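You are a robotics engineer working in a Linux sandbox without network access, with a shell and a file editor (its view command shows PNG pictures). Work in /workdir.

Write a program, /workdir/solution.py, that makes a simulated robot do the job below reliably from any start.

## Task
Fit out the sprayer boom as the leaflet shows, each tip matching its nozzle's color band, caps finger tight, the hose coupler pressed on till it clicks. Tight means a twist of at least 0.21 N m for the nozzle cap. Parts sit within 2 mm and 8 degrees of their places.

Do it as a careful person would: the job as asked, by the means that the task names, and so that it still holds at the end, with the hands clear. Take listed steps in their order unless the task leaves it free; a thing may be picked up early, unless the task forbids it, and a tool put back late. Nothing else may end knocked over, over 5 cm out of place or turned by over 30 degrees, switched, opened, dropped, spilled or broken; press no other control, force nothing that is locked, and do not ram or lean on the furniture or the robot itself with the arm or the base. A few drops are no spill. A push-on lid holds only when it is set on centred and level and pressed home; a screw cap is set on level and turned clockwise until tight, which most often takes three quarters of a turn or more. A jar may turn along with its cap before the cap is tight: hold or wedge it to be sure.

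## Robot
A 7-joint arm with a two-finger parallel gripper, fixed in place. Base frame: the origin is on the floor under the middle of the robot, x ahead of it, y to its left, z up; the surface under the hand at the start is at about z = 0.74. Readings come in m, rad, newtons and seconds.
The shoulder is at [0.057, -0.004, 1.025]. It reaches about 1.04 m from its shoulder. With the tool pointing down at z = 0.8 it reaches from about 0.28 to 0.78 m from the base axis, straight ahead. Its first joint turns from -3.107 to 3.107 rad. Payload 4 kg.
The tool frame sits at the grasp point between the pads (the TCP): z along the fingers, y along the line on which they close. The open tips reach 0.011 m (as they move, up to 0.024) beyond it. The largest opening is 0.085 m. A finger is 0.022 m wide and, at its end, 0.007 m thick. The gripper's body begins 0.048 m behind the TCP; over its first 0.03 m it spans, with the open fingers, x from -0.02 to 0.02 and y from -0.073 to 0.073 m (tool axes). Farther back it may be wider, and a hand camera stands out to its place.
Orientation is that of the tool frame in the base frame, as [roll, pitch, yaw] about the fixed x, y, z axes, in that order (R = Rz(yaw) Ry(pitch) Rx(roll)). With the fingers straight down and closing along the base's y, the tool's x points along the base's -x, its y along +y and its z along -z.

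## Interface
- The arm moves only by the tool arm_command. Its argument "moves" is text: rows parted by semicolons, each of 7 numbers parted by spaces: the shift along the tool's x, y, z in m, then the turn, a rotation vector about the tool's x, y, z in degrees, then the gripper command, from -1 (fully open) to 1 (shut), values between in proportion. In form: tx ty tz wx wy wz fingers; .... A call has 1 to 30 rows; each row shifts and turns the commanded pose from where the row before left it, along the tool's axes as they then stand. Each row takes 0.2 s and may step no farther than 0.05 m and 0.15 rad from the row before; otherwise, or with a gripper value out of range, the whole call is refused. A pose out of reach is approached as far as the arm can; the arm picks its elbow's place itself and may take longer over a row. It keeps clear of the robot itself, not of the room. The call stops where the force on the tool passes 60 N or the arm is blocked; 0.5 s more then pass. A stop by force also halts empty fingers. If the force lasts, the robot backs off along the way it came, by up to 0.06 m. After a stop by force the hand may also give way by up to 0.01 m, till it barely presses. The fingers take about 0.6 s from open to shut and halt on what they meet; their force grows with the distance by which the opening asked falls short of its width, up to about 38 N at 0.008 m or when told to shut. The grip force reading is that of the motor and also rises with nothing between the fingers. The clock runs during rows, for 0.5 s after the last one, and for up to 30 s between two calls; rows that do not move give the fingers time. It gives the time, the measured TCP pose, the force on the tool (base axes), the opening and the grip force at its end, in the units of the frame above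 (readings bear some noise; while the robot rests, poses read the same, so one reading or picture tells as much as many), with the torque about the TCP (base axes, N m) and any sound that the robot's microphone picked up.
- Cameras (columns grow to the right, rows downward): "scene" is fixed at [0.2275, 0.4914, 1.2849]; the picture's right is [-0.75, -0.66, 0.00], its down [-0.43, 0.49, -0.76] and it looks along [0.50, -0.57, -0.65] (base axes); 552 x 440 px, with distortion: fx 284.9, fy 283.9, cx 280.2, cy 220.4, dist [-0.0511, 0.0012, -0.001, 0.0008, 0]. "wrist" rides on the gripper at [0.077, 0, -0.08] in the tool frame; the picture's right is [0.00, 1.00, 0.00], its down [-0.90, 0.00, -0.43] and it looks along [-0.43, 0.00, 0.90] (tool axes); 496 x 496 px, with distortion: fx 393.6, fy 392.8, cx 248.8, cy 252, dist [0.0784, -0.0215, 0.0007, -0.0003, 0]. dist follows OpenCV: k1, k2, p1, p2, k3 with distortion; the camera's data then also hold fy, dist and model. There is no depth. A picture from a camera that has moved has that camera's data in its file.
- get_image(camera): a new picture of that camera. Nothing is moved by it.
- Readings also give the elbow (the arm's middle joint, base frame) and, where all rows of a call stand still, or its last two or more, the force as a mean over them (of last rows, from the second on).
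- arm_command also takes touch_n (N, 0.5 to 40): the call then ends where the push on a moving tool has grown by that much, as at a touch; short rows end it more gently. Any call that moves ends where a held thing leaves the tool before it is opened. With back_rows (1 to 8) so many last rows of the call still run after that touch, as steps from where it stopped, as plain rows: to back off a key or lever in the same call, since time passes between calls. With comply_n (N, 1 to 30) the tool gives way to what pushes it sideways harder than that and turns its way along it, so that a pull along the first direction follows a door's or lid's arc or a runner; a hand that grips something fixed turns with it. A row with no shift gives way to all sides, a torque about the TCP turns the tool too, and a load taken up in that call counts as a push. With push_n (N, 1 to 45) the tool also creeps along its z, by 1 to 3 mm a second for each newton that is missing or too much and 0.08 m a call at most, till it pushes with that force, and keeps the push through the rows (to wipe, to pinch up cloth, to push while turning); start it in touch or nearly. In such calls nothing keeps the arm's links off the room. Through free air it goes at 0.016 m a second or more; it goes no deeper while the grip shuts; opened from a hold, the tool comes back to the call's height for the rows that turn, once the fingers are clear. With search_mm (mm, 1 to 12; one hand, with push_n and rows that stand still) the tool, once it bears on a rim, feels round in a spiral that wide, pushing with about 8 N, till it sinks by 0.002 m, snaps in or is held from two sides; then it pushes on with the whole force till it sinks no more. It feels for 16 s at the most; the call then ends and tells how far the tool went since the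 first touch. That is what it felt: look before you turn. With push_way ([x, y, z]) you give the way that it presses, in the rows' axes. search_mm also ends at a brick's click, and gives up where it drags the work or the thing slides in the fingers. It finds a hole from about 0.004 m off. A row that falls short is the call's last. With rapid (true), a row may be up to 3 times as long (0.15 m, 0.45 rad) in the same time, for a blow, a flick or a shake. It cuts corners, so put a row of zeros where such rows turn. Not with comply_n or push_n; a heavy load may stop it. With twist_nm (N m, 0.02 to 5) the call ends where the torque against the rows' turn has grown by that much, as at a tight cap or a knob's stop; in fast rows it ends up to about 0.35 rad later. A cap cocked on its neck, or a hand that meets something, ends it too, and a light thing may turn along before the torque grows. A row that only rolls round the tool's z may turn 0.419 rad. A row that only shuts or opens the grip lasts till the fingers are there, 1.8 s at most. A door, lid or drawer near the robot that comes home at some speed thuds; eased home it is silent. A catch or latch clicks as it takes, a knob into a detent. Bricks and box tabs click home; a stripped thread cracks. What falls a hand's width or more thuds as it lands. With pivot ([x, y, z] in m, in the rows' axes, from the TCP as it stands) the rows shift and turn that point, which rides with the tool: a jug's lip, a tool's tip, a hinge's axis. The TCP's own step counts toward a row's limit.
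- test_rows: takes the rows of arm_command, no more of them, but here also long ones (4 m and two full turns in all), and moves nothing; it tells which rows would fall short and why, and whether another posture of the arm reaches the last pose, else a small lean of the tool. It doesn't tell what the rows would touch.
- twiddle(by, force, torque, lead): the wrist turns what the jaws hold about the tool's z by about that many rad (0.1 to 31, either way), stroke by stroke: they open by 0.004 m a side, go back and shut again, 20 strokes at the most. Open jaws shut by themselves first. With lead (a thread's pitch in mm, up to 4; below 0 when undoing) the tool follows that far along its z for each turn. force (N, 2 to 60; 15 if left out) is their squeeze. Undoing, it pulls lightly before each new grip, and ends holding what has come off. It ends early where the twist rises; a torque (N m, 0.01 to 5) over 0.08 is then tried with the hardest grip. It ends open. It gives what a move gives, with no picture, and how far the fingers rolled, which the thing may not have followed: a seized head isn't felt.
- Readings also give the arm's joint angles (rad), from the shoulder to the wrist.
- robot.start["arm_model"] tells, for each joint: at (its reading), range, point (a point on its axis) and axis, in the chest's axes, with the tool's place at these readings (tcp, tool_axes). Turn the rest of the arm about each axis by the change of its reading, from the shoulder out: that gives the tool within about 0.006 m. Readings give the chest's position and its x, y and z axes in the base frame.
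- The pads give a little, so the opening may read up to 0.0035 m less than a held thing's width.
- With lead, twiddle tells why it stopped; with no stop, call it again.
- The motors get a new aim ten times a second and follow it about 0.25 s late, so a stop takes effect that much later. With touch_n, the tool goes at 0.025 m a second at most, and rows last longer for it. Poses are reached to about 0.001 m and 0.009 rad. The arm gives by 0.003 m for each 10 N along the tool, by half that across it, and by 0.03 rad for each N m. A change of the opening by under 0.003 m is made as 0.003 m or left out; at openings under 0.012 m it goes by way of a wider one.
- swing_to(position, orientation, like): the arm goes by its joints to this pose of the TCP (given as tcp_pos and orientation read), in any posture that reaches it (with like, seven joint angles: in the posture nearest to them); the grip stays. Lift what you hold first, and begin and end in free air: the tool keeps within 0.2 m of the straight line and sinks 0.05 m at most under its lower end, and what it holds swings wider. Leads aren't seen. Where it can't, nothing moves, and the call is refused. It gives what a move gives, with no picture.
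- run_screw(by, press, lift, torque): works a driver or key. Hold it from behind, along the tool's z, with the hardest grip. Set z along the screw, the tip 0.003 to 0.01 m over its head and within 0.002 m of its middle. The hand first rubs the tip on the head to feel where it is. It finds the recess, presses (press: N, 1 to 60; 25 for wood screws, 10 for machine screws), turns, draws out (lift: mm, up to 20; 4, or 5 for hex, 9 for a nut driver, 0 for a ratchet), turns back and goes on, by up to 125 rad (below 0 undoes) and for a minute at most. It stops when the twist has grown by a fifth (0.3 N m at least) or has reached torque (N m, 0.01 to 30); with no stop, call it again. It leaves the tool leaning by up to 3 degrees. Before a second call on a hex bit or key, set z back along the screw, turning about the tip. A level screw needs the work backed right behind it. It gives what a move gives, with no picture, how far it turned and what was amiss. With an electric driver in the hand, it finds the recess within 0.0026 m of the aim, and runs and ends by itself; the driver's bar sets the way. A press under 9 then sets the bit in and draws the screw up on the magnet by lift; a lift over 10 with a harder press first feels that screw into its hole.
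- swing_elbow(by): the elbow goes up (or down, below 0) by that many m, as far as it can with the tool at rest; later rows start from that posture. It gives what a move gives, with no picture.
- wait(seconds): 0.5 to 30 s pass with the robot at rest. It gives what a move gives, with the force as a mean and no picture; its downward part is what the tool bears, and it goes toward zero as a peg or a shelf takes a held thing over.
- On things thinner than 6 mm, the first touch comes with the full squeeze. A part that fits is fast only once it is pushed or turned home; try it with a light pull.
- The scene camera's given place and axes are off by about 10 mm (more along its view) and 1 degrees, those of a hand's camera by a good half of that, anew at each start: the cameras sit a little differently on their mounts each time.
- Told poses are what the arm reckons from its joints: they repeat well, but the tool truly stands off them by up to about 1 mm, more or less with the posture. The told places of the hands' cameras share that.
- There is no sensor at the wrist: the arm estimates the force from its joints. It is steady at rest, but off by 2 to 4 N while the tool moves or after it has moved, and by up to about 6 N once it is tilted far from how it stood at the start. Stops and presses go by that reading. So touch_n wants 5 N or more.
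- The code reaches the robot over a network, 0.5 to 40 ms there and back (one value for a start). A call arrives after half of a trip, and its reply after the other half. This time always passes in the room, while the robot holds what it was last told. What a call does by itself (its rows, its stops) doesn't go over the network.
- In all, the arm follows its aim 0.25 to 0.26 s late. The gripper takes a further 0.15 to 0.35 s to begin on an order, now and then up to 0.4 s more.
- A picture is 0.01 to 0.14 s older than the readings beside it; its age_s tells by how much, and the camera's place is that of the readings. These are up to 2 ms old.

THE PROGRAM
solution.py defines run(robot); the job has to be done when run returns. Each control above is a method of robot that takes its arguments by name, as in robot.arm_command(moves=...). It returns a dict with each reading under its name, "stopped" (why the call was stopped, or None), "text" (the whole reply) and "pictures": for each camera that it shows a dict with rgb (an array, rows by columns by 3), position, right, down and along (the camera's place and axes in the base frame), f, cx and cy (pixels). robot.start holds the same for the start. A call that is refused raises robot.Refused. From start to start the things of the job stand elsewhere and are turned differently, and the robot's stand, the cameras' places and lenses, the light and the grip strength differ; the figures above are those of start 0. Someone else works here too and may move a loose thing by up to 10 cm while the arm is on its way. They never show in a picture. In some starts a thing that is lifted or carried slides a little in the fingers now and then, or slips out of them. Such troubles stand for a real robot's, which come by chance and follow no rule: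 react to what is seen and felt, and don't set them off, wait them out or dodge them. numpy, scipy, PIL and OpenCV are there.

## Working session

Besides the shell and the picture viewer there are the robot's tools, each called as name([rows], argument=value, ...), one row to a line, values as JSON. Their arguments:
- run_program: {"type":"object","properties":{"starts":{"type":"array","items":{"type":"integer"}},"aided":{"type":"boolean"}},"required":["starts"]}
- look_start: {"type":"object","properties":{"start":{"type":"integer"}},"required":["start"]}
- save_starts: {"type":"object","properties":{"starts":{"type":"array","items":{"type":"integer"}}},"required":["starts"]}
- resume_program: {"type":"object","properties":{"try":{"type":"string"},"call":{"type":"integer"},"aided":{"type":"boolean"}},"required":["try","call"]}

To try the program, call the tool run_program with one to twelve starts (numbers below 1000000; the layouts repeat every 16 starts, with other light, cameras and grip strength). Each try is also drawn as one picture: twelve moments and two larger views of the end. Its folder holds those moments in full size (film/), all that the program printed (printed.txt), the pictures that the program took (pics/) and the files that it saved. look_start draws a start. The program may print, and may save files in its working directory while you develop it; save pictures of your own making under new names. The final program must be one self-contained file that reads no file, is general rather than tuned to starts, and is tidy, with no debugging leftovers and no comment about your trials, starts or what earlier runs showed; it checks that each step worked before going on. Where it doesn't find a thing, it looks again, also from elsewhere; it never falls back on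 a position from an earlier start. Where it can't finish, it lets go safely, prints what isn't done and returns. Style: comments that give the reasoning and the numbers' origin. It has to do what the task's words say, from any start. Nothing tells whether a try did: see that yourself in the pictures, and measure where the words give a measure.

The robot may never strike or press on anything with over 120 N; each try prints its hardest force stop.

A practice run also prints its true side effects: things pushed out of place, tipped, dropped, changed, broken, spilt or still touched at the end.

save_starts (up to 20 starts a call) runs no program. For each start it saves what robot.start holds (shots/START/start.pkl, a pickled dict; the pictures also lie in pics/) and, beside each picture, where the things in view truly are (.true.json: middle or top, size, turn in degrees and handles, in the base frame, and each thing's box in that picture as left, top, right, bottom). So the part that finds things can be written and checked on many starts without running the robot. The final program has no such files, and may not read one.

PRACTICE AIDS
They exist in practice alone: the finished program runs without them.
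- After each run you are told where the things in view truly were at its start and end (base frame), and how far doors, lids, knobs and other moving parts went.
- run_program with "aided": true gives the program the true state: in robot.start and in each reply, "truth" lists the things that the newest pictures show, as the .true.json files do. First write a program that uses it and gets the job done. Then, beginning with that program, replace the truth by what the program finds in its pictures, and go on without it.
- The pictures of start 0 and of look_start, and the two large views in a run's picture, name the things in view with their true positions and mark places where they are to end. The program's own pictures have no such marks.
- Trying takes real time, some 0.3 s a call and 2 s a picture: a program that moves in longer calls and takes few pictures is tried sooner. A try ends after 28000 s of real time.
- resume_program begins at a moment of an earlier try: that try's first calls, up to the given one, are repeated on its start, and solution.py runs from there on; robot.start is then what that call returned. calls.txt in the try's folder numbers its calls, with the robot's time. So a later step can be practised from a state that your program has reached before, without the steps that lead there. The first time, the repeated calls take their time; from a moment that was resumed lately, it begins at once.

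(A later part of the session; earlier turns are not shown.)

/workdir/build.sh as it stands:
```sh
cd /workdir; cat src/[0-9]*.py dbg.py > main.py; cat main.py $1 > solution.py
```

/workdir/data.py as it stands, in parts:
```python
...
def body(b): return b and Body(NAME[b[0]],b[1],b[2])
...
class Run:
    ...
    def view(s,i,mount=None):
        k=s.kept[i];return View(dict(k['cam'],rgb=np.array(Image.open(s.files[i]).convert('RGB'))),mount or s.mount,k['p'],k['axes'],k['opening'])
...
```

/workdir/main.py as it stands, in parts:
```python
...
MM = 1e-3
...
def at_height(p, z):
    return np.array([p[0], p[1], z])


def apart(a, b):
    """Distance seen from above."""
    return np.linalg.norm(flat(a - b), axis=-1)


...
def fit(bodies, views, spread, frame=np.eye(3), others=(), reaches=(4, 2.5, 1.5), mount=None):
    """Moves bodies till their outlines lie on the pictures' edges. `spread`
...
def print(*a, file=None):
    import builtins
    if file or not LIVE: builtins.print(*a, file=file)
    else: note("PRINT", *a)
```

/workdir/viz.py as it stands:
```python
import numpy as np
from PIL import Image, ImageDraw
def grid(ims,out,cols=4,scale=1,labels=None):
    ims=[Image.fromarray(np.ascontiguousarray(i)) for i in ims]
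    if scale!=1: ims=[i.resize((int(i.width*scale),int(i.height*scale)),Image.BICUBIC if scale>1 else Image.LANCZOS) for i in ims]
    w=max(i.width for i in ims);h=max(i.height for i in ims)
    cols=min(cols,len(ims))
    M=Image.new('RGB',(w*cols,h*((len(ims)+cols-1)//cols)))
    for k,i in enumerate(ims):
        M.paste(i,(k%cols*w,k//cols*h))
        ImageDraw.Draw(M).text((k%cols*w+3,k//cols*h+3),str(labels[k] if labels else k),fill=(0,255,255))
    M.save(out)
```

run_program(starts=[242,258,274,290,255,271,287,303,253,269,248,264], aided=true)

```text
start 242: the program ran to its end; ended at 364 s after 202 calls; force stops 0; side effects: none; picture: runs/047_start242/film.png
truly, at the start (base frame, m): nozzle strainer middle [0.478, 0.26, 0.756], turned -36.0 degrees; red spray tip middle [0.52, -0.082, 0.748], turned -172.0 degrees; nozzle strainer middle [0.557, 0.162, 0.756], turned -33.0 degrees; yellow spray tip middle [0.61, -0.038, 0.748], turned -82.0 degrees; nozzle strainer middle [0.493, 0.329, 0.756], turned -11.0 degrees; blue spray tip middle [0.553, -0.133, 0.748], turned -134.0 degrees; nozzle cap middle [0.488, -0.181, 0.748], turned -136.0 degrees; nozzle cap middle [0.484, 0.114, 0.748], turned 13.0 degrees; nozzle cap middle [0.693, -0.207, 0.748], turned 24.0 degrees; hose coupler middle [0.641, 0.108, 0.755], turned 66.0 degrees; bump knob middle [0.51, -0.47, 0.751], turned -90.0 degrees
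truly, at the end (base frame, m): nozzle cap middle [0.484, 0.114, 0.748], turned 13.0 degrees; nozzle cap middle [0.693, -0.207, 0.748], turned 24.0 degrees; hose coupler middle [0.639, 0.109, 0.756], turned 156.0 degrees

start 258: the program crashed; ended at 359 s after 202 calls; force stops 0; side effects: none; picture: runs/047_start258/film.png
truly, at the start (base frame, m): nozzle strainer middle [0.478, 0.26, 0.756], turned -36.0 degrees; red spray tip middle [0.52, -0.082, 0.748], turned -172.0 degrees; nozzle strainer middle [0.557, 0.162, 0.756], turned -33.0 degrees; yellow spray tip middle [0.61, -0.038, 0.748], turned -82.0 degrees; nozzle strainer middle [0.493, 0.329, 0.756], turned -11.0 degrees; blue spray tip middle [0.553, -0.133, 0.748], turned -134.0 degrees; nozzle cap middle [0.488, -0.181, 0.748], turned -136.0 degrees; nozzle cap middle [0.484, 0.114, 0.748], turned 13.0 degrees; nozzle cap middle [0.693, -0.207, 0.748], turned 24.0 degrees; hose coupler middle [0.641, 0.108, 0.755], turned 66.0 degrees
truly, at the end (base frame, m): red spray tip middle [0.52, -0.082, 0.748], turned -172.0 degrees; nozzle strainer middle [0.69, -0.089, 0.806], turned -59.0 degrees; nozzle cap middle [0.488, -0.181, 0.748], turned -136.0 degrees; nozzle cap middle [0.484, 0.114, 0.748], turned 13.0 degrees; nozzle cap middle [0.693, -0.207, 0.748], turned 24.0 degrees; hose coupler middle [0.641, 0.108, 0.755], turned 66.0 degrees; leaflet middle [0.915, 0.055, 0.873], turned -92.0 degrees; bump knob middle [0.51, -0.47, 0.751], turned -90.0 degrees
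Traceback (most recent call last):
  File "solution.py", line 1841, in run
    part = B.parts(WASHER)[0]; g = Grip(part, 0, 0); F.take(cheapest(P.stances(g, part)))
           ~~~~~~~~~~~~~~~^^^
IndexError: list index out of range

start 274: the program crashed; ended at 350 s after 196 calls; force stops 0; side effects: none; picture: runs/047_start274/film.png
truly, at the start (base frame, m): nozzle strainer middle [0.478, 0.259, 0.756], turned -36.0 degrees; sealing washer middle [0.612, 0.322, 0.769], turned -108.0 degrees; red spray tip middle [0.52, -0.082, 0.748], turned -172.0 degrees; nozzle strainer middle [0.557, 0.162, 0.756], turned -33.0 degrees; sealing washer middle [0.599, 0.284, 0.769], turned -108.0 degrees; yellow spray tip middle [0.61, -0.038, 0.748], turned -82.0 degrees; nozzle strainer middle [0.493, 0.329, 0.756], turned -11.0 degrees; sealing washer middle [0.587, 0.246, 0.769], turned -108.0 degrees; nozzle cap middle [0.488, -0.181, 0.748], turned -136.0 degrees; nozzle cap middle [0.484, 0.114, 0.748], turned 13.0 degrees; nozzle cap middle [0.693, -0.208, 0.748], turned 24.0 degrees; hose coupler middle [0.641, 0.108, 0.755], turned 66.0 degrees; nozzle rack middle [0.618, 0.341, 0.756], turned -108.0 degrees
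truly, at the end (base frame, m): sealing washer middle [0.745, 0.232, 0.749], turned 19.0 degrees; red spray tip middle [0.52, -0.082, 0.748], turned -172.0 degrees; nozzle strainer middle [0.69, -0.09, 0.806], turned -61.0 degrees; sealing washer middle [0.69, 0.289, 0.824], turned -152.0 degrees; yellow spray tip middle [0.61, -0.038, 0.748], turned -82.0 degrees; nozzle cap middle [0.488, -0.181, 0.748], turned -136.0 degrees; nozzle cap middle [0.484, 0.114, 0.748], turned 13.0 degrees; nozzle cap middle [0.693, -0.208, 0.748], turned 24.0 degrees; hose coupler middle [0.641, 0.108, 0.755], turned 66.0 degrees; leaflet middle [0.915, 0.054, 0.873], turned -92.0 degrees; bump knob middle [0.51, -0.47, 0.751], turned -90.0 degrees
Traceback (most recent call last):
  File "solution.py", line 1841, in run
    part = B.parts(WASHER)[0]; g = Grip(part, 0, 0); F.take(cheapest(P.stances(g, part)))
           ~~~~~~~~~~~~~~~^^^
IndexError: list index out of range

start 290: the program ran to its end; ended at 387 s after 213 calls; force stops 0; side effects: none; picture: runs/047_start290/film.png
truly, at the start (base frame, m): red spray tip middle [0.52, -0.082, 0.748], turned -172.0 degrees; nozzle strainer middle [0.557, 0.162, 0.756], turned -33.0 degrees; yellow spray tip middle [0.61, -0.038, 0.748], turned -82.0 degrees; sealing washer middle [0.587, 0.246, 0.769], turned -107.0 degrees; blue spray tip middle [0.553, -0.133, 0.748], turned -134.0 degrees; nozzle cap middle [0.488, -0.181, 0.748], turned -136.0 degrees; nozzle cap middle [0.484, 0.114, 0.748], turned 13.0 degrees; nozzle cap middle [0.693, -0.207, 0.748], turned 24.0 degrees; hose coupler middle [0.641, 0.108, 0.755], turned 66.0 degrees
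truly, at the end (base frame, m): blue spray tip middle [0.553, -0.133, 0.748], turned -134.0 degrees; nozzle cap middle [0.488, -0.181, 0.748], turned -136.0 degrees; nozzle cap middle [0.484, 0.114, 0.748], turned 13.0 degrees; nozzle cap middle [0.693, -0.207, 0.748], turned 24.0 degrees; hose coupler middle [0.641, 0.108, 0.755], turned 66.0 degrees

start 255: the program ran to its end; ended at 526 s after 260 calls; force stops 0; side effects: none; picture: runs/047_start255/film.png
truly, at the start (base frame, m): nozzle strainer middle [0.604, -0.024, 0.756], turned 31.0 degrees; sealing washer middle [0.554, 0.325, 0.769], turned -93.0 degrees; red spray tip middle [0.49, -0.098, 0.748], turned 53.0 degrees; nozzle strainer middle [0.451, 0.367, 0.756], turned 53.0 degrees; sealing washer middle [0.552, 0.285, 0.769], turned -93.0 degrees; yellow spray tip middle [0.566, 0.069, 0.748], turned -85.0 degrees; nozzle strainer middle [0.561, 0.184, 0.756], turned 69.0 degrees; sealing washer middle [0.549, 0.245, 0.769], turned -93.0 degrees; blue spray tip middle [0.604, 0.029, 0.748], turned -42.0 degrees; nozzle cap middle [0.598, 0.12, 0.748], turned -66.0 degrees; nozzle cap middle [0.468, 0.258, 0.748], turned -16.0 degrees; nozzle cap middle [0.489, 0.047, 0.748], turned -125.0 degrees; hose coupler middle [0.621, -0.147, 0.755], turned -23.0 degrees; bump knob middle [0.51, -0.42, 0.751], turned -90.0 degrees
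truly, at the end (base frame, m): red spray tip middle [0.49, -0.098, 0.748], turned 53.0 degrees; sealing washer middle [0.69, 0.34, 0.824], turned -107.0 degrees; yellow spray tip middle [0.566, 0.069, 0.748], turned -85.0 degrees; blue spray tip middle [0.604, 0.029, 0.748], turned -42.0 degrees; nozzle cap middle [0.598, 0.12, 0.748], turned -66.0 degrees; nozzle cap middle [0.468, 0.258, 0.748], turned -16.0 degrees; nozzle cap middle [0.489, 0.047, 0.748], turned -125.0 degrees; hose coupler middle [0.621, -0.147, 0.755], turned -23.0 degrees

start 271: the program ran to its end; ended at 381 s after 206 calls; force stops 0; side effects: none; picture: runs/047_start271/film.png
truly, at the start (base frame, m): nozzle strainer middle [0.604, -0.024, 0.756], turned 31.0 degrees; sealing washer middle [0.554, 0.325, 0.769], turned -93.0 degrees; red spray tip middle [0.49, -0.098, 0.748], turned 53.0 degrees; nozzle strainer middle [0.452, 0.367, 0.756], turned 53.0 degrees; sealing washer middle [0.552, 0.285, 0.769], turned -93.0 degrees; yellow spray tip middle [0.566, 0.069, 0.748], turned -85.0 degrees; nozzle strainer middle [0.561, 0.183, 0.756], turned 69.0 degrees; sealing washer middle [0.549, 0.245, 0.769], turned -93.0 degrees; blue spray tip middle [0.604, 0.029, 0.748], turned -42.0 degrees; nozzle cap middle [0.598, 0.12, 0.748], turned -66.0 degrees; nozzle cap middle [0.468, 0.258, 0.748], turned -16.0 degrees; nozzle cap middle [0.489, 0.047, 0.748], turned -125.0 degrees; hose coupler middle [0.621, -0.148, 0.755], turned -23.0 degrees; nozzle rack middle [0.555, 0.345, 0.756], turned -93.0 degrees
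truly, at the end (base frame, m): red spray tip middle [0.49, -0.098, 0.748], turned 53.0 degrees; nozzle cap middle [0.598, 0.12, 0.748], turned -66.0 degrees; nozzle cap middle [0.468, 0.258, 0.748], turned -16.0 degrees; nozzle cap middle [0.489, 0.047, 0.748], turned -125.0 degrees; hose coupler middle [0.621, -0.148, 0.755], turned -23.0 degrees

start 287: the program ran to its end; ended at 385 s after 211 calls; force stops 0; side effects: none; picture: runs/047_start287/film.png
truly, at the start (base frame, m): nozzle strainer middle [0.604, -0.024, 0.756], turned 31.0 degrees; sealing washer middle [0.554, 0.325, 0.769], turned -93.0 degrees; red spray tip middle [0.49, -0.098, 0.748], turned 53.0 degrees; nozzle strainer middle [0.451, 0.367, 0.756], turned 53.0 degrees; sealing washer middle [0.552, 0.285, 0.769], turned -93.0 degrees; yellow spray tip middle [0.566, 0.069, 0.748], turned -85.0 degrees; nozzle strainer middle [0.561, 0.184, 0.756], turned 69.0 degrees; sealing washer middle [0.549, 0.245, 0.769], turned -93.0 degrees; blue spray tip middle [0.604, 0.029, 0.748], turned -42.0 degrees; nozzle cap middle [0.598, 0.12, 0.748], turned -66.0 degrees; nozzle cap middle [0.468, 0.258, 0.748], turned -16.0 degrees; nozzle cap middle [0.489, 0.047, 0.748], turned -125.0 degrees; hose coupler middle [0.621, -0.147, 0.755], turned -23.0 degrees; nozzle rack middle [0.555, 0.345, 0.756], turned -93.0 degrees
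truly, at the end (base frame, m): red spray tip middle [0.49, -0.098, 0.748], turned 53.0 degrees; nozzle cap middle [0.598, 0.12, 0.748], turned -66.0 degrees; nozzle cap middle [0.468, 0.258, 0.748], turned -16.0 degrees; nozzle cap middle [0.489, 0.047, 0.748], turned -125.0 degrees; hose coupler middle [0.621, -0.147, 0.755], turned -23.0 degrees

start 303: the program ran to its end; ended at 375 s after 194 calls; force stops 0; side effects: none; picture: runs/047_start303/film.png
truly, at the start (base frame, m): nozzle strainer middle [0.604, -0.024, 0.756], turned 31.0 degrees; sealing washer middle [0.554, 0.325, 0.769], turned -93.0 degrees; red spray tip middle [0.49, -0.098, 0.748], turned 53.0 degrees; nozzle strainer middle [0.451, 0.367, 0.756], turned 53.0 degrees; sealing washer middle [0.552, 0.285, 0.769], turned -93.0 degrees; yellow spray tip middle [0.566, 0.069, 0.748], turned -85.0 degrees; nozzle strainer middle [0.561, 0.184, 0.756], turned 69.0 degrees; sealing washer middle [0.549, 0.245, 0.769], turned -93.0 degrees; nozzle cap middle [0.598, 0.12, 0.748], turned -66.0 degrees; nozzle cap middle [0.468, 0.258, 0.748], turned -16.0 degrees; nozzle cap middle [0.489, 0.047, 0.748], turned -125.0 degrees; hose coupler middle [0.621, -0.147, 0.755], turned -23.0 degrees; nozzle rack middle [0.555, 0.345, 0.756], turned -93.0 degrees
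truly, at the end (base frame, m): red spray tip middle [0.49, -0.098, 0.748], turned 53.0 degrees; nozzle cap middle [0.598, 0.12, 0.748], turned -66.0 degrees; nozzle cap middle [0.468, 0.258, 0.748], turned -16.0 degrees; nozzle cap middle [0.489, 0.047, 0.748], turned -125.0 degrees; hose coupler middle [0.621, -0.147, 0.755], turned -23.0 degrees

start 253: the program crashed; ended at 361 s after 192 calls; force stops 0; side effects: none; picture: runs/047_start253/film.png
truly, at the start (base frame, m): nozzle strainer middle [0.446, 0.415, 0.756], turned 168.0 degrees; sealing washer middle [0.57, 0.25, 0.769], turned -90.0 degrees; red spray tip middle [0.576, 0.116, 0.748], turned -145.0 degrees; nozzle strainer middle [0.768, 0.157, 0.756], turned -27.0 degrees; sealing washer middle [0.57, 0.21, 0.769], turned -90.0 degrees; yellow spray tip middle [0.465, 0.191, 0.748], turned -83.0 degrees; nozzle strainer middle [0.666, 0.421, 0.756], turned -131.0 degrees; sealing washer middle [0.57, 0.17, 0.769], turned -90.0 degrees; blue spray tip middle [0.594, 0.024, 0.748], turned 32.0 degrees; nozzle cap middle [0.634, 0.214, 0.748], turned -163.0 degrees; nozzle cap middle [0.605, -0.03, 0.748], turned -164.0 degrees; nozzle cap middle [0.533, -0.035, 0.748], turned -172.0 degrees; hose coupler middle [0.624, -0.173, 0.755], turned -94.0 degrees; nozzle rack middle [0.57, 0.27, 0.756], turned -90.0 degrees
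truly, at the end (base frame, m): nozzle strainer middle [0.689, -0.09, 0.806], turned -91.0 degrees; blue spray tip middle [0.594, 0.024, 0.748], turned 32.0 degrees; nozzle cap middle [0.634, 0.214, 0.748], turned -163.0 degrees; nozzle cap middle [0.605, -0.03, 0.748], turned -164.0 degrees; nozzle cap middle [0.533, -0.035, 0.748], turned -172.0 degrees; hose coupler middle [0.624, -0.173, 0.755], turned -94.0 degrees; leaflet middle [0.91, 0.113, 0.873], turned -89.0 degrees; nozzle rack middle [0.57, 0.27, 0.756], turned -90.0 degrees
Traceback (most recent call last):
  File "solution.py", line 1841, in run
    part = B.parts(WASHER)[0]; g = Grip(part, 0, 0); F.take(cheapest(P.stances(g, part)))
           ~~~~~~~~~~~~~~~^^^
IndexError: list index out of range

start 269: the program crashed; ended at 369 s after 194 calls; force stops 0; side effects: none; picture: runs/047_start269/film.png
truly, at the start (base frame, m): sealing washer middle [0.57, 0.25, 0.769], turned -90.0 degrees; red spray tip middle [0.576, 0.116, 0.748], turned -145.0 degrees; nozzle strainer middle [0.768, 0.157, 0.756], turned -27.0 degrees; sealing washer middle [0.57, 0.21, 0.769], turned -90.0 degrees; yellow spray tip middle [0.465, 0.191, 0.748], turned -83.0 degrees; nozzle strainer middle [0.666, 0.421, 0.756], turned -131.0 degrees; sealing washer middle [0.57, 0.17, 0.769], turned -90.0 degrees; blue spray tip middle [0.594, 0.024, 0.748], turned 32.0 degrees; nozzle cap middle [0.634, 0.214, 0.748], turned -163.0 degrees; nozzle cap middle [0.605, -0.03, 0.748], turned -164.0 degrees; nozzle cap middle [0.533, -0.035, 0.748], turned -172.0 degrees; hose coupler middle [0.624, -0.173, 0.755], turned -94.0 degrees; nozzle rack middle [0.57, 0.27, 0.756], turned -90.0 degrees
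truly, at the end (base frame, m): nozzle strainer middle [0.689, -0.09, 0.806], turned -94.0 degrees; blue spray tip middle [0.594, 0.024, 0.748], turned 32.0 degrees; nozzle cap middle [0.634, 0.214, 0.748], turned -163.0 degrees; nozzle cap middle [0.605, -0.03, 0.748], turned -164.0 degrees; nozzle cap middle [0.533, -0.035, 0.748], turned -172.0 degrees; hose coupler middle [0.624, -0.173, 0.755], turned -94.0 degrees; leaflet middle [0.91, 0.113, 0.873], turned -89.0 degrees; nozzle rack middle [0.57, 0.27, 0.756], turned -90.0 degrees; bump knob middle [0.51, -0.47, 0.751], turned -90.0 degrees
Traceback (most recent call last):
  File "solution.py", line 1841, in run
    part = B.parts(WASHER)[0]; g = Grip(part, 0, 0); F.take(cheapest(P.stances(g, part)))
           ~~~~~~~~~~~~~~~^^^
IndexError: list index out of range

start 248: the program crashed; ended at 375 s after 202 calls; force stops 0; side effects: none; picture: runs/047_start248/film.png
truly, at the start (base frame, m): nozzle strainer middle [0.598, 0.331, 0.756], turned 125.0 degrees; sealing washer middle [0.52, 0.4, 0.769], turned -90.0 degrees; red spray tip middle [0.435, -0.01, 0.748], turned -44.0 degrees; nozzle strainer middle [0.434, 0.406, 0.756], turned -22.0 degrees; sealing washer middle [0.52, 0.36, 0.769], turned -90.0 degrees; yellow spray tip middle [0.461, 0.207, 0.748], turned 108.0 degrees; nozzle strainer middle [0.61, 0.252, 0.764], turned -30.0 degrees; sealing washer middle [0.52, 0.32, 0.769], turned -90.0 degrees; blue spray tip middle [0.578, 0.451, 0.748], turned 173.0 degrees; nozzle cap middle [0.547, -0.002, 0.748], turned -1.0 degrees; nozzle cap middle [0.458, 0.277, 0.748], turned -133.0 degrees; nozzle cap middle [0.502, -0.08, 0.748], turned -128.0 degrees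; hose coupler middle [0.544, 0.104, 0.755], turned -131.0 degrees; nozzle rack middle [0.52, 0.42, 0.756], turned -90.0 degrees
truly, at the end (base frame, m): red spray tip middle [0.435, -0.01, 0.748], turned -44.0 degrees; nozzle strainer middle [0.64, 0.06, 0.806], turned -23.0 degrees; nozzle cap middle [0.547, -0.002, 0.748], turned -1.0 degrees; nozzle cap middle [0.458, 0.277, 0.748], turned -133.0 degrees; nozzle cap middle [0.502, -0.08, 0.748], turned -128.0 degrees; hose coupler middle [0.544, 0.104, 0.755], turned -131.0 degrees; leaflet middle [0.863, 0.255, 0.873], turned -83.0 degrees; nozzle rack middle [0.52, 0.42, 0.756], turned -90.0 degrees; bump knob middle [0.46, -0.32, 0.751], turned -90.0 degrees
Traceback (most recent call last):
  File "solution.py", line 1841, in run
    part = B.parts(WASHER)[0]; g = Grip(part, 0, 0); F.take(cheapest(P.stances(g, part)))
           ~~~~~~~~~~~~~~~^^^
IndexError: list index out of range

start 264: the program ran to its end; ended at 398 s after 213 calls; force stops 0; side effects: none; picture: runs/047_start264/film.png
truly, at the start (base frame, m): nozzle strainer middle [0.598, 0.331, 0.756], turned 125.0 degrees; red spray tip middle [0.435, -0.009, 0.748], turned -44.0 degrees; nozzle strainer middle [0.434, 0.406, 0.756], turned -22.0 degrees; sealing washer middle [0.52, 0.36, 0.769], turned -90.0 degrees; yellow spray tip middle [0.461, 0.207, 0.748], turned 108.0 degrees; nozzle strainer middle [0.61, 0.252, 0.764], turned -30.0 degrees; sealing washer middle [0.52, 0.32, 0.769], turned -90.0 degrees; nozzle cap middle [0.547, -0.002, 0.748], turned -1.0 degrees; nozzle cap middle [0.457, 0.278, 0.748], turned -133.0 degrees; nozzle cap middle [0.502, -0.08, 0.748], turned -128.0 degrees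; hose coupler middle [0.544, 0.104, 0.755], turned -131.0 degrees
truly, at the end (base frame, m): red spray tip middle [0.435, -0.009, 0.748], turned -44.0 degrees; yellow spray tip middle [0.461, 0.207, 0.748], turned 108.0 degrees; nozzle cap middle [0.547, -0.002, 0.748], turned -1.0 degrees; nozzle cap middle [0.457, 0.278, 0.748], turned -133.0 degrees; nozzle cap middle [0.502, -0.08, 0.748], turned -128.0 degrees; hose coupler middle [0.544, 0.104, 0.755], turned -131.0 degrees
```

```bash
cd /workdir; for t in TAB NOZ TROUBLE; do grep -hE "^$t" runs/047*/log.txt | sed -E "s/$t //; s/[][(),]//g; s/ None//; s/ 0.806//" | cut -c1-60 | tr '\n' ';' ; echo; done
```

```text
4 -1 1 2 0 None 2;-2 0 0 2 0 None 2;3 0 1 2 0 None 1;4 0 1 2 0 None 1;3 0 0 2 0 None 0;1 0 0 2 0 None 0;2 1 1 2 0 None 2;2 1 0 6 0 None 2;-1 1 0 2 0 None 2;2 1 1 2 0 None 2;-3 1 1 2 0 None 1;0 1 1 2 0 None 1;4 0 0 3 0 None 1;-6 0 2 3 0 None 1;1 0 -1 7 0 None 2;3 -1 0 2 0 None 2;3 -1 0 2 0 None 2;4 -1 0 2 0 None 1;2 0 0 2 0 None 1;1 -1 1 2 0 None 0;-2 0 -1 2 0 None 1;4 -1 0 2 0 None 2;-1 0 0 2 0 None 1;-4 -1 0 2 0 None 1;2 -2 0 3 0 None 2;2 0 -1 7 0 None 0;-3 0 0 3 0 None 1;3 1 0 2 0 None 2;0 1 -1 2 0 None 2;-2 1 0 2 0 None 1;2 0 0 2 0 None 1;3 -1 0 2 0 None 2;2 0 1 2 0 None 2;1 0 0 3 0 None 1;-2 1 -1 7 0 None 1;0 -3 -11 5 163 None 161;
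0 -1 0 1 -1 -4 0 0;0 6 0 0 0 -4 0 6;0 -1 None 0;-10 2 0 0 0 -4 0 0;0 1 0 0 0 -4 0 0;0 6 0 0 2 22 None 1;0 0 0 2 0 -4 0 0;-10 0 0 0 -1 -4 0 0;0 0 0 0 0 -4 0 1;0 0 0 0 0 -4 0 0;0 0 0 1 0 -3 0 1;-10 1 0 0 0 -4 0 0;0 0 0 0 0 -4 0 0;0 0 0 0 0 -4 0 1;0 -2 1 1 -2 17 None 0;0 0 0 0 1 -4 0 0;-10 -3 0 1 0 -4 0 0;0 0 0 0 -1 -4 0 0;1 0 0 0 -1 -4 0 0;0 -42 0 0 -2 -3 0 0;0 0 0 0 0 -3 0 0;-10 -2 0 0 0 -4 0 1;0 0 0 0 0 -4 0 0;0 0 0 0 1 -4 0 0;0 0 0 0 0 -4 0 1;0 1 0 1 -1 -3 0 1;0 0 0 1 0 -4 0 0;
the washer has slid in the fingers;the washer is not between the pads;the strainer is not between the pads;the washer is not between the pads;the washer has slid in the fingers;the washer is not between the pads;the washer is not between the pads;the washer did not come up;the washer did not come up;the fingers met something on the way to the washer;the fingers met something on the way to the washer;the fingers met something on the way to the washer;the fingers met something on the way to the washer;
```

```bash
cd /workdir && sh build.sh; cat > t27.py <<'EOF'
from data import *
from multiprocessing import Pool
def one(n):
    r=Run(n);out=[]
    for s in r.stash:
        if s['tag']=='seated' and s['more'][1][0]=='washer':
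            i=s['n']-1;k=r.kept[i];k0=r.kept[i-1]
            if k['who'][0]!='check_seated' or not k0['held']: continue
            v=r.view(i);seat,w=body(s['more'][0]),body(s['more'][1])
            fit([seat],[v],[1,1,0,0,0,0]);w.p=at_height(seat.p,w.p[2]);q=fit([w],[v],[1,1,0,0,0,0],others=[seat])
            g=lambda kk:[t for t in kk['truth'] if 'washer' in t['name'] and apart(np.array(t['centre']),seat.p)<.02]
            a,b=g(k0),g(k)
            if a and b and q>.6: out.append([*((w.p-seat.p)*[1,1,0]@k['axes'])[:2]/MM,(b[0]['yaw']-a[0]['yaw']+180)%360-180])
    return out
if __name__=='__main__':
    R=np.array(sum(Pool(2).map(one,[d for d in sorted(os.listdir('runs')) if d[:3] in sys.argv[1:]]),[]))
    print(len(R),R.mean(0),R.std(0));print(np.sort(R[:,1]));print(np.sort(np.hypot(*(R[:,:2]-R[:,:2].mean(0)).T)));print(R[abs(R[:,2])>6])
EOF
OMP_NUM_THREADS=1 python t27.py 041 042; python -c "import mujoco" 2>&1 | tail -1
```

```text
68 [0.   0.09 1.28] [0.3  0.3  4.06]
[-0.64 -0.54 -0.43 -0.4  -0.38 -0.35 -0.3  -0.28 -0.28 -0.27 -0.22 -0.2  -0.17 -0.16 -0.15 -0.15 -0.13 -0.13 -0.1  -0.09 -0.09 -0.09 -0.07 -0.02 -0.02 -0.02 -0.02 -0.    0.01  0.02  0.05  0.06  0.08
  0.08  0.11  0.11  0.12  0.13  0.16  0.16  0.17  0.17  0.17  0.19  0.22  0.26  0.26  0.26  0.27  0.28  0.28  0.28  0.29  0.3   0.32  0.34  0.41  0.41  0.41  0.42  0.42  0.49  0.5   0.54  0.66  0.66
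  0.72  0.76]
[0.06 0.08 0.08 0.09 0.11 0.11 0.12 0.17 0.18 0.19 0.19 0.2  0.2  0.21 0.22 0.22 0.24 0.24 0.24 0.24 0.25 0.25 0.26 0.26 0.27 0.28 0.29 0.3  0.31 0.32 0.32 0.32 0.32 0.35 0.36 0.37 0.38 0.38 0.4
 0.4  0.41 0.41 0.43 0.44 0.44 0.46 0.46 0.46 0.48 0.49 0.49 0.51 0.52 0.54 0.55 0.56 0.56 0.56 0.58 0.63 0.64 0.64 0.64 0.72 0.75 0.79 0.9  0.95]
[[  0.03   0.16  12.  ]
 [ -0.44   0.41 -14.  ]
 [  0.14  -0.38   7.  ]
 [  0.24  -0.43  -9.  ]
 [ -0.94   0.08 -11.  ]
 [ -0.01  -0.54  13.  ]]
```

```bash
cd /workdir && ls && wc -l src/*.py && cat build.sh && cat dbg.py
```

```text
ba.py
ba2.py
build.sh
data.py
dbg.py
exp_cap.py
exp_drop.py
exp_m1.py
exp_m2.py
exp_m3.py
exp_m4.py
exp_q.py
exp_r.py
exp_rel.py
exp_rows.py
exp_s.py
exp_survey.py
exp_w.py
exp_w2.py
exp_w3.py
exp_w4.py
exp_w5.py
exp_w6.py
explore_lib.py
fcal.py
geo.py
lg.sh
lying.pkl
main.py
model.py
mont.py
par.py
pics
pics.py
runs
short.sh
shots
solution.py
src
src_old1
start0
sub.py
t1.py
t10.py
t11.py
t12.py
t13.py
t14.py
t15.py
t16.py
t17.py
t18.py
t19.py
t2.py
t20.py
t21.py
t22.py
t23.py
t24.py
t25.py
t26.py
t27.py
t3.py
t4.py
t5.py
t6.py
t7.py
t8.py
t9.py
v
viz.py
   96 src/10_base.py
  167 src/20_arm.py
  154 src/30_view.py
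  134 src/35_solids.py
  126 src/37_fit.py
   33 src/40_calib.py
  307 src/50_bench.py
  256 src/60_plan.py
  157 src/65_scout.py
  362 src/70_job.py
 1792 total
cd /workdir; cat src/[0-9]*.py dbg.py > main.py; cat main.py $1 > solution.py


import os, pickle, time
np.set_printoptions(suppress=True, precision=4, linewidth=220)
NOTES, KEPT, STASH, T0 = [], [], [], time.time()
LIVE = not os.path.exists('src')
def note(*a):
    s = " ".join(f"{x:.3f}" if isinstance(x, (float, np.floating)) else str(x) for x in a)
    NOTES.append(s)
    if LIVE:
        with open('log.txt', 'a') as f: print(s, file=f)
def plain(b): return b and (b.shape.name, b.p.copy(), b.axis.copy())
def state(F):
    B = F.bench
    return dict(mount=(F.mount.place, F.mount.axes, F.mount.gains), held=F.grip and plain(F.grip.part), wall=time.time() - T0, cpu=time.process_time(), t=F.arm.reading['t'],
                bench=B and dict(middle=B.middle, outward=B.outward, nozzles={k: plain(v) for k, v in B.nozzles.items()}, inlet=plain(B.inlet), leaflet=B.leaflet, rack=B.rack,
                                 loose=[plain(b) for b in B.loose], fitted=[plain(b) for b in B.fitted]))
def dump():
    if LIVE: pickle.dump((KEPT, STASH), open('kept.pkl', 'wb'))
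def keep(F, r):
    import inspect
    KEPT.append(dict(cam={k: v for k, v in r['pictures']['wrist'].items() if k != 'rgb'}, p=F.arm.p, axes=F.arm.axes, opening=F.arm.opening, truth=r.get('truth'), keys=list(r),
                     q=F.arm.reading['joint angles'], who=[f.function for f in inspect.stack(0)[2:6]], **state(F)))
    dump()
def stash(tag, F, *more):
    STASH.append(dict(tag=tag, n=len(KEPT), more=[plain(m) if isinstance(m, Body) else m for m in more], **state(F))); dump()
def print(*a, file=None):
    import builtins
    if file or not LIVE: builtins.print(*a, file=file)
    else: note("PRINT", *a)
```

```bash
cd /workdir && cat src/70_job.py
```

```text
# --------------------------------------------------------------------- job

# Heights of a part's foot over the rim of its nozzle or the top of the inlet:
# where it is centred, still clear of the seat; where it is set on; where it is
# home. Cap and coupler are then pushed on lightly; a washer is left to drop in.
Heights = collections.namedtuple("Heights", "clear set_on home push")
HEIGHTS = {shape: Heights(*np.array(heights) * MM) for shape, heights in {
    STRAINER: (-24.5, -27, -38, 0.3), WASHER: (2.5, 0, -6, -0.6), CAP: (2, -8, -12.3, 3), COUPLER: (3, -17, -19, 3),
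    **{tip: (0.5, -2.2, -2.2, 0.3) for tip in TIPS.values()}}.items()}
THREAD = 3.2 * TURN       # from setting a cap on till it is tight
THREAD_PITCH = 1.5 * MM
STALL = 18 * DEG          # the hand runs on by up to this much before a stop takes effect
TIGHT = 0.4               # N m: the 0.21 asked, with room for the error of the reading
PRESS = 54                # N: over the 45 that a push fit may take, under the arm's stop at 60
WEAK_FIT = 0.36           # half hidden or in shade, a part at its place still fits with 0.45 or more
MOST_TRIES = 10


class Step:
    """A part to be put on a seat."""

    def __init__(self, shape, seat):
        self.shape, self.seat, self.heights = shape, seat, HEIGHTS[shape]
        self.part = Body(shape, seat.at(self.heights.home))
        self.stance = None    # set while a part may be on the seat
        self.turned = 0.0     # how far a cap has been screwed on
        self.tries = 0

    def __str__(self):
        return f"the {self.shape.name} on the {self.seat.shape.name}"


class Fitter(Scout):
    """Puts the parts on the boom, checks each, and mends what went wrong."""

    def __init__(self, robot):
        super().__init__(robot)
        self.planner = None
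        self.steps = []
        self.lost = {}        # for a shape, where a part of it was last known to be

    # ---- taking and letting go

    @property
    def held(self):
        return self.grip.part.carried(self.arm.p, self.arm.axes)

    def relocate(self, body, view, span, others):
        """Shifts a body level to where one picture shows it. Returns whether it shows."""
        trial = body.carried()
        seek(trial, [view], span, others=others)
        quality = fit([trial], [view], [2, 2, 0, 0, 0, 5 * body.lying], others=others) * painted(trial, [view], others)
        note("  relocate", len(KEPT) - 1, body.shape.name, quality, (trial.p - body.p) / MM)
        # Less proof is needed that it has stayed than that it has moved.
        shows = quality > (WEAK_FIT if apart(trial.p, body.p) < MM else GOOD_FIT)
        if shows:
            body.p, body.axes = trial.p, trial.axes
        return shows

    def take(self, stance):
        arm, bench, grip, part = self.arm, self.bench, stance.grip, stance.body
        arm.width = stance.opening
        self.travel(*stance.pose(HOVER))
        if not self.relocate(part, self.snap(), 6 * MM, bench.near(part.p, [part])):
            self.planner.failed.append(stance.pose())
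            self.miss(part, "is not where it was seen")
        if not arm.settle(*stance.pose(), grip.point, 0.4 * MM):
            self.planner.failed.append(stance.pose())
            raise Trouble(f"the fingers met something on the way to the {part.shape.name}")
        if stance.lift:       # to get round a thin part, the pads have to rest on the top
            arm.move(arm.aim_p - (stance.lift + 0.5 * MM) * UP)
        inside = part.carried(-arm.axes.T @ arm.p, arm.axes.T)
        # About 20 N hold a light part; what is turned or pressed needs the full 38 N.
        arm.set_opening(grip.least_width - (9 if part.shape in (CAP, COUPLER) else 4) * MM)
        note("  opening", arm.opening / MM, arm.reading["finger_force"], inside.p / MM - grip.part.p / MM)
        # The pads give a little, and a loose washer squashes by 3 mm.
        if not (arm.holds() and grip.least_width - 3.5 * MM < arm.opening < grip.width + 1.5 * MM):
            arm.set_opening(stance.opening)
            self.planner.failed.append(stance.pose())
            self.miss(part, "is not between the pads")
        grip.shut_on(inside)
        self.grip = grip
        bench.loose.remove(part)
        if not self.rise():
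            raise Trouble(f"the {part.shape.name} did not come up")

    def miss(self, part, why):
        self.bench.loose = [other for other in self.bench.loose if other is not part]
        self.lost[part.shape] = part.middle
        raise Trouble(f"the {part.shape.name} {why}")

    def rise(self):
        arm = self.arm
        return arm.move(*arm.within_reach(arm.aim_p + HOVER * UP, arm.aim_axes), step=12 * MM)

    def let_go(self, opening):
        """Eases the grip before it opens, since squeezed rubber springs back."""
        for width in [*(self.arm.opening + np.array([-0.7, 2.5]) * MM if self.grip else ()), opening]:
            self.arm.set_opening(width)
        self.grip = None
        self.rise()

    def set_aside(self, transfer):
        take, give = transfer.take, transfer.give
        note(" detour", take.grip.pitch / DEG, take.grip.point[0], take.cost, give.cost, give.body.p, give.body.axis)
        self.take(take)
        self.travel(*give.pose(HOVER))
        self.arm.feel_to(*give.pose())
        self.let_go(give.opening)
        if give.body.lying:   # it may have rolled or tipped over
            self.search(give.body.shape, give.body.middle)
        else:
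            self.bench.loose.append(give.body)

    def put_down(self):
        """Puts the held part on a free spot, by feel, since its place in the fingers is in doubt."""
        arm, stance = self.arm, self.planner.put_away(self.grip)
        with contextlib.suppress(Trouble):
            if stance:
                self.travel(*stance.pose(HOVER))
        if arm.holds():
            arm.feel_to(at_height(arm.aim_p, self.bench.table))

    def free_hand(self, step):
        """After a mishap: puts down what is held, or notes where it fell."""
        arm = self.arm
        if self.grip:
            if arm.holds():
                self.put_down()
            self.lost[step.shape] = self.held.middle
            if apart(self.held.middle, step.seat.p) > 0.04:
                step.stance = None
        self.let_go(arm.opening + 10 * MM if self.grip else arm.width)

    # ---- fitting

    def fetch(self, step):
        """Takes a part for a step, and returns the stance in which it is to be set on."""
        bench, shape, seat = self.bench, step.shape, step.seat
        if shape in self.lost or not bench.parts(shape):
            self.search(shape, self.lost.pop(shape, seat.p))
        goal = Body(shape, seat.at(step.heights.set_on))
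        for detours in itertools.count():
            if not bench.parts(shape):
                step.tries += MOST_TRIES // 3       # a few searches of the whole bench are enough
                raise Trouble(f"no {shape.name} is to be seen")
            transfer = cheapest(self.planner.direct(part, goal, seat) for part in bench.parts(shape))
            cramped = transfer.take.cost if transfer else np.inf
            # A part that is upside down takes two quarter turns, and one more move if it is cramped.
            detour = cramped > 3 and detours < 3 and cheapest(
                self.planner.detour(part, goal, seat) for part in bench.parts(shape))
            if detour and detour.take.cost < cramped - 2:
                self.set_aside(detour)
            elif transfer:
                note(f"{step}", "cost", transfer.cost, "pitch", round(transfer.take.grip.pitch / DEG), "off", transfer.take.grip.point[0], transfer.take.body.p, transfer.take.cost, transfer.give.cost, "lift", transfer.give.lift / MM)
                self.take(transfer.take)
                return transfer.give
            else:
                self.miss(bench.parts(shape)[0], "lies where it cannot be taken")

    def set_on(self, step):
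        """Carries the held part over its seat, checks both from there, centres
        the part and lowers it by feel."""
        arm, stance, seat = self.arm, step.stance, step.seat
        self.travel(*stance.pose(HOVER))
        view, part, seen = self.snap(), self.held, seat.carried()
        stash("over", self, seat)
        part.shape = SHADED.get(part.shape, part.shape)
        quality = fit([part], [view], [1, 1, 0, 0, 0, 0], frame=arm.axes)
        note("  held", quality, (part.p - self.held.p) @ arm.axes / MM)
        # If a part never looks right against this background, feeling has to do.
        if step.tries <= MOST_TRIES // 2 and (quality < WEAK_FIT or np.linalg.norm(part.p - self.held.p) > 1.5 * MM):
            raise Trouble(f"the {step.shape.name} has slid in the fingers")
        self.relocate(seen, view, 0, [part, *self.bench.fitted_on(seat)])
        if apart(seen.p, seat.p) < 1.5 * MM:
            stance.body.p = at_height(seen.p, stance.body.p[2])
        way = step.heights.clear - step.heights.set_on
        centred = arm.settle(*stance.pose(way), self.grip.point, 0.25 * MM)
        if centred:
            arm.move(arm.aim_p - (way + step.heights.push) * UP, step=way / 5, touch_n=12)
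        note("  set", centred, (self.held.p - stance.body.p - stance.lift * UP) / MM, arm.force)
        if not (centred and arm.holds() and self.held.p[2] < stance.body.p[2] + stance.lift + 4 * MM):
            if step.shape is CAP:
                self.bench.fitted.remove(self.bench.fitted_on(seat)[-1])        # the tip is checked anew
            raise Trouble(f"the {step.shape.name} did not go onto its seat")

    def sits(self, step, views):
        """Whether the pictures show the part level and at home."""
        part = step.part.carried()
        quality = fit([part], views, [1, 1, 0, 0, 0, 0], others=[step.seat, *self.bench.fitted_on(step.seat)])
        note("  sits", len(KEPT) - 1, len(views), quality, (part.p - step.part.p) / MM)
        stash("seated", self, step.seat, step.part)
        return quality > GOOD_FIT and apart(part.p, step.part.p) < 1.5 * MM

    def nudge(self, step):
        """Closes the fingers to a part's width over its seat, along two lines
        that cross. A part that has caught on the rim then drops in."""
        arm, grip = self.arm, step.stance.grip
        stances = [step.stance, *filter(None, self.planner.stances(grip, step.stance.body, True, step.seat))]
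        for stance in min(itertools.product(stances, stances), key=lambda pair: (
                pair[0].cost + pair[1].cost - 10 * abs(np.sin(pair[0].heading - pair[1].heading)))):
            self.straddle(stance)
            arm.set_opening(grip.width + 2 * MM)
            self.let_go(grip.width + 12 * MM)

    def straddle(self, stance):
        """Sets the fingers, wide apart, just over a seat."""
        self.arm.width = stance.grip.width + 25 * MM
        self.travel(*stance.pose(HOVER))
        self.arm.settle(*stance.pose(0.8 * MM), stance.grip.point)

    def clear_seat(self, step):
        """Shuts the fingers over a seat and takes off what stands askew there.
        Returns whether they met a part that a light pull does not move."""
        arm, stance = self.arm, step.stance
        self.straddle(stance)
        # For cap and coupler the pads are beside the seat, which they must not grip.
        arm.set_opening(stance.grip.width - 5 * MM if step.shape in (CAP, COUPLER) else 0)
        note("  fish", arm.opening / MM)
        met = arm.holds()
        if met and arm.move(arm.aim_p + 10 * MM * UP, step=2 * MM, touch_n=12):
            self.grip, step.stance = stance.grip, None
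            raise Trouble(f"the {step.shape.name} stood askew")
        self.let_go(stance.opening)
        return met

    def start_over(self, step):
        step.stance = None
        self.miss(step.part, "is not on its seat")

    def look_at_seat(self, step):
        return self.look_round(step.seat.p, 0.17, -10 * DEG)

    def check_seated(self, step):
        """For a strainer, washer or tip, which drop home by their weight."""
        self.travel(*step.stance.pose(HOVER))
        if self.sits(step, [self.snap()]) or self.sits(step, self.look_at_seat(step)):
            return
        self.nudge(step)
        note("TROUBLE nudged")
        if self.sits(step, self.look_at_seat(step)):
            return
        self.clear_seat(step)
        # Nothing stands over the rim now: a part that shows in the bore is in.
        if painted(step.part, self.look_at_seat(step), [step.seat]) < 0.7:
            self.start_over(step)

    def twist(self, step, run):
        """Turns the cap along a run of stances, and goes back with open fingers.
        Returns the angle turned, or None if the fingers found no cap."""
        arm, first = self.arm, run[0]
        cap, opening = first.body, arm.width
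        if not arm.on_aim():      # shutting off centre on a fixed thing would wrench it
            arm.aim_here()
            if not arm.settle(*first.pose(), first.grip.point):
                raise Trouble("the fingers met something beside the cap")
        start = arm.roll(cap.p, heading_and_lean(arm.axes)[0])
        arm.set_opening(first.grip.width - 12 * MM)
        if arm.reading["stopped"] or abs(arm.opening - first.grip.width) > 3.5 * MM:
            note("  no cap", arm.opening / MM)
            arm.set_opening(opening)
            return None
        # The hand bears down by 1 mm, about 3 N, and follows the thread.
        arm.follow([stance.pose((stance.heading - first.heading) / TURN * THREAD_PITCH - MM) for stance in run],
                   twist_nm=TIGHT)
        angle = start - arm.roll(cap.p, heading_and_lean(arm.axes)[0])
        arm.set_opening(opening)
        step.turned += angle
        note("  turns", step.turned / TURN, round(angle / DEG))
        cap.p = step.seat.at(max(step.heights.home, step.heights.set_on - step.turned / TURN * THREAD_PITCH))
        arm.follow([stance.pose() for stance in run[int(abs(angle) / HEADING_STEP)::-1] + [first]])
        return angle

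    def tighten(self, step):
        """Screws the cap down. Noise in the torque reading now and then stops a
        free stroke, so only three strokes in a row that stall at once count."""
        arm = self.arm
        run = self.planner.stroke(step.stance.body, step.seat)
        note("  stroke", run[0].grip.pitch / DEG, len(run))
        arm.width = min(stance.opening for stance in run)
        self.travel(*run[0].pose(HOVER))
        found, stalls = arm.settle(*run[0].pose(), run[0].grip.point), 0
        while found and stalls < 3 and step.turned < THREAD + TURN:
            angle = self.twist(step, run)
            found = angle is not None
            stalls = stalls + 1 if found and angle < STALL else 0
        if stalls == 3 and step.turned > THREAD - TURN:
            self.rise()
            return
        if stalls == 3:       # tight a whole turn early, the cap is cocked and is backed off
            arm.follow([stance.pose() for stance in run + run[-1:]])
            for _ in range(int((step.turned + TURN / 3) / HEADING_STEP / (len(run) - 1)) + 1):
                self.twist(step, run[::-1])
        self.rise()
        # A cap that is fast a whole turn past the thread's end has let the pads
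        # slip, which takes twice the twist asked.
        if not (self.clear_seat(step) and step.turned >= THREAD + TURN):
            self.start_over(step)

    def press_home(self, step):
        """Presses the coupler straight down till it clicks."""
        arm = self.arm
        if not self.grip:
            if self.clear_seat(step) and arm.clicked:
                return
            self.start_over(step)
        for _ in range(16):
            if not arm.clicked:
                arm.bear(PRESS)
                note("  press", (self.held.p - step.part.p) / MM, arm.force, arm.reading.get("heard"))
        for _ in range(8):
            arm.bear(0)
        note("  eased", (self.held.p - step.part.p) / MM, arm.force, arm.reading.get("heard"))
        if not arm.clicked:
            raise Trouble("the coupler did not click")
        self.let_go(step.stance.opening)

    def do(self, step):
        if not step.stance:
            step.stance, step.turned = self.fetch(step), 0.0
            self.arm.clicked = False
            self.set_on(step)
            if step.shape is not COUPLER:
                self.let_go(step.stance.opening)
        {CAP: self.tighten, COUPLER: self.press_home}.get(step.shape, self.check_seated)(step)
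        self.lost.pop(step.shape, None)
        self.bench.fitted.append(step.part)

    def undone(self):
        return [step for step in self.steps if step.part not in self.bench.fitted]

    def fit_out(self):
        self.survey()
        self.planner = Planner(self.arm, self.bench, self.mount)
        # The leaflet's order: the red nozzle, then the other two together, then the coupler.
        self.steps = [Step(shape or TIPS[colour], self.bench.nozzles[colour])
                      for colours in (["red"], ["blue", "yellow"])
                      for shape in (STRAINER, WASHER, None, CAP) for colour in colours]
        self.steps.append(Step(COUPLER, self.bench.inlet))
        while self.undone():
            step = self.undone()[0]
            step.tries += 1
            try:
                self.do(step)
            except Trouble as trouble:
                note("TROUBLE", trouble)
                self.free_hand(step)
                if step.tries >= MOST_TRIES:
                    raise
                print(f"Trying again, since {trouble}.")


def run(robot):
    fitter = Fitter(robot)
    try:
        fitter.fit_out()
        print("The boom is fitted out.")
    except (Trouble, robot.Refused) as trouble:
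        print(f"Giving up, since {trouble}. Not done: {', '.join(map(str, fitter.undone())) or 'the whole job'}.")
    fitter.rise()
```

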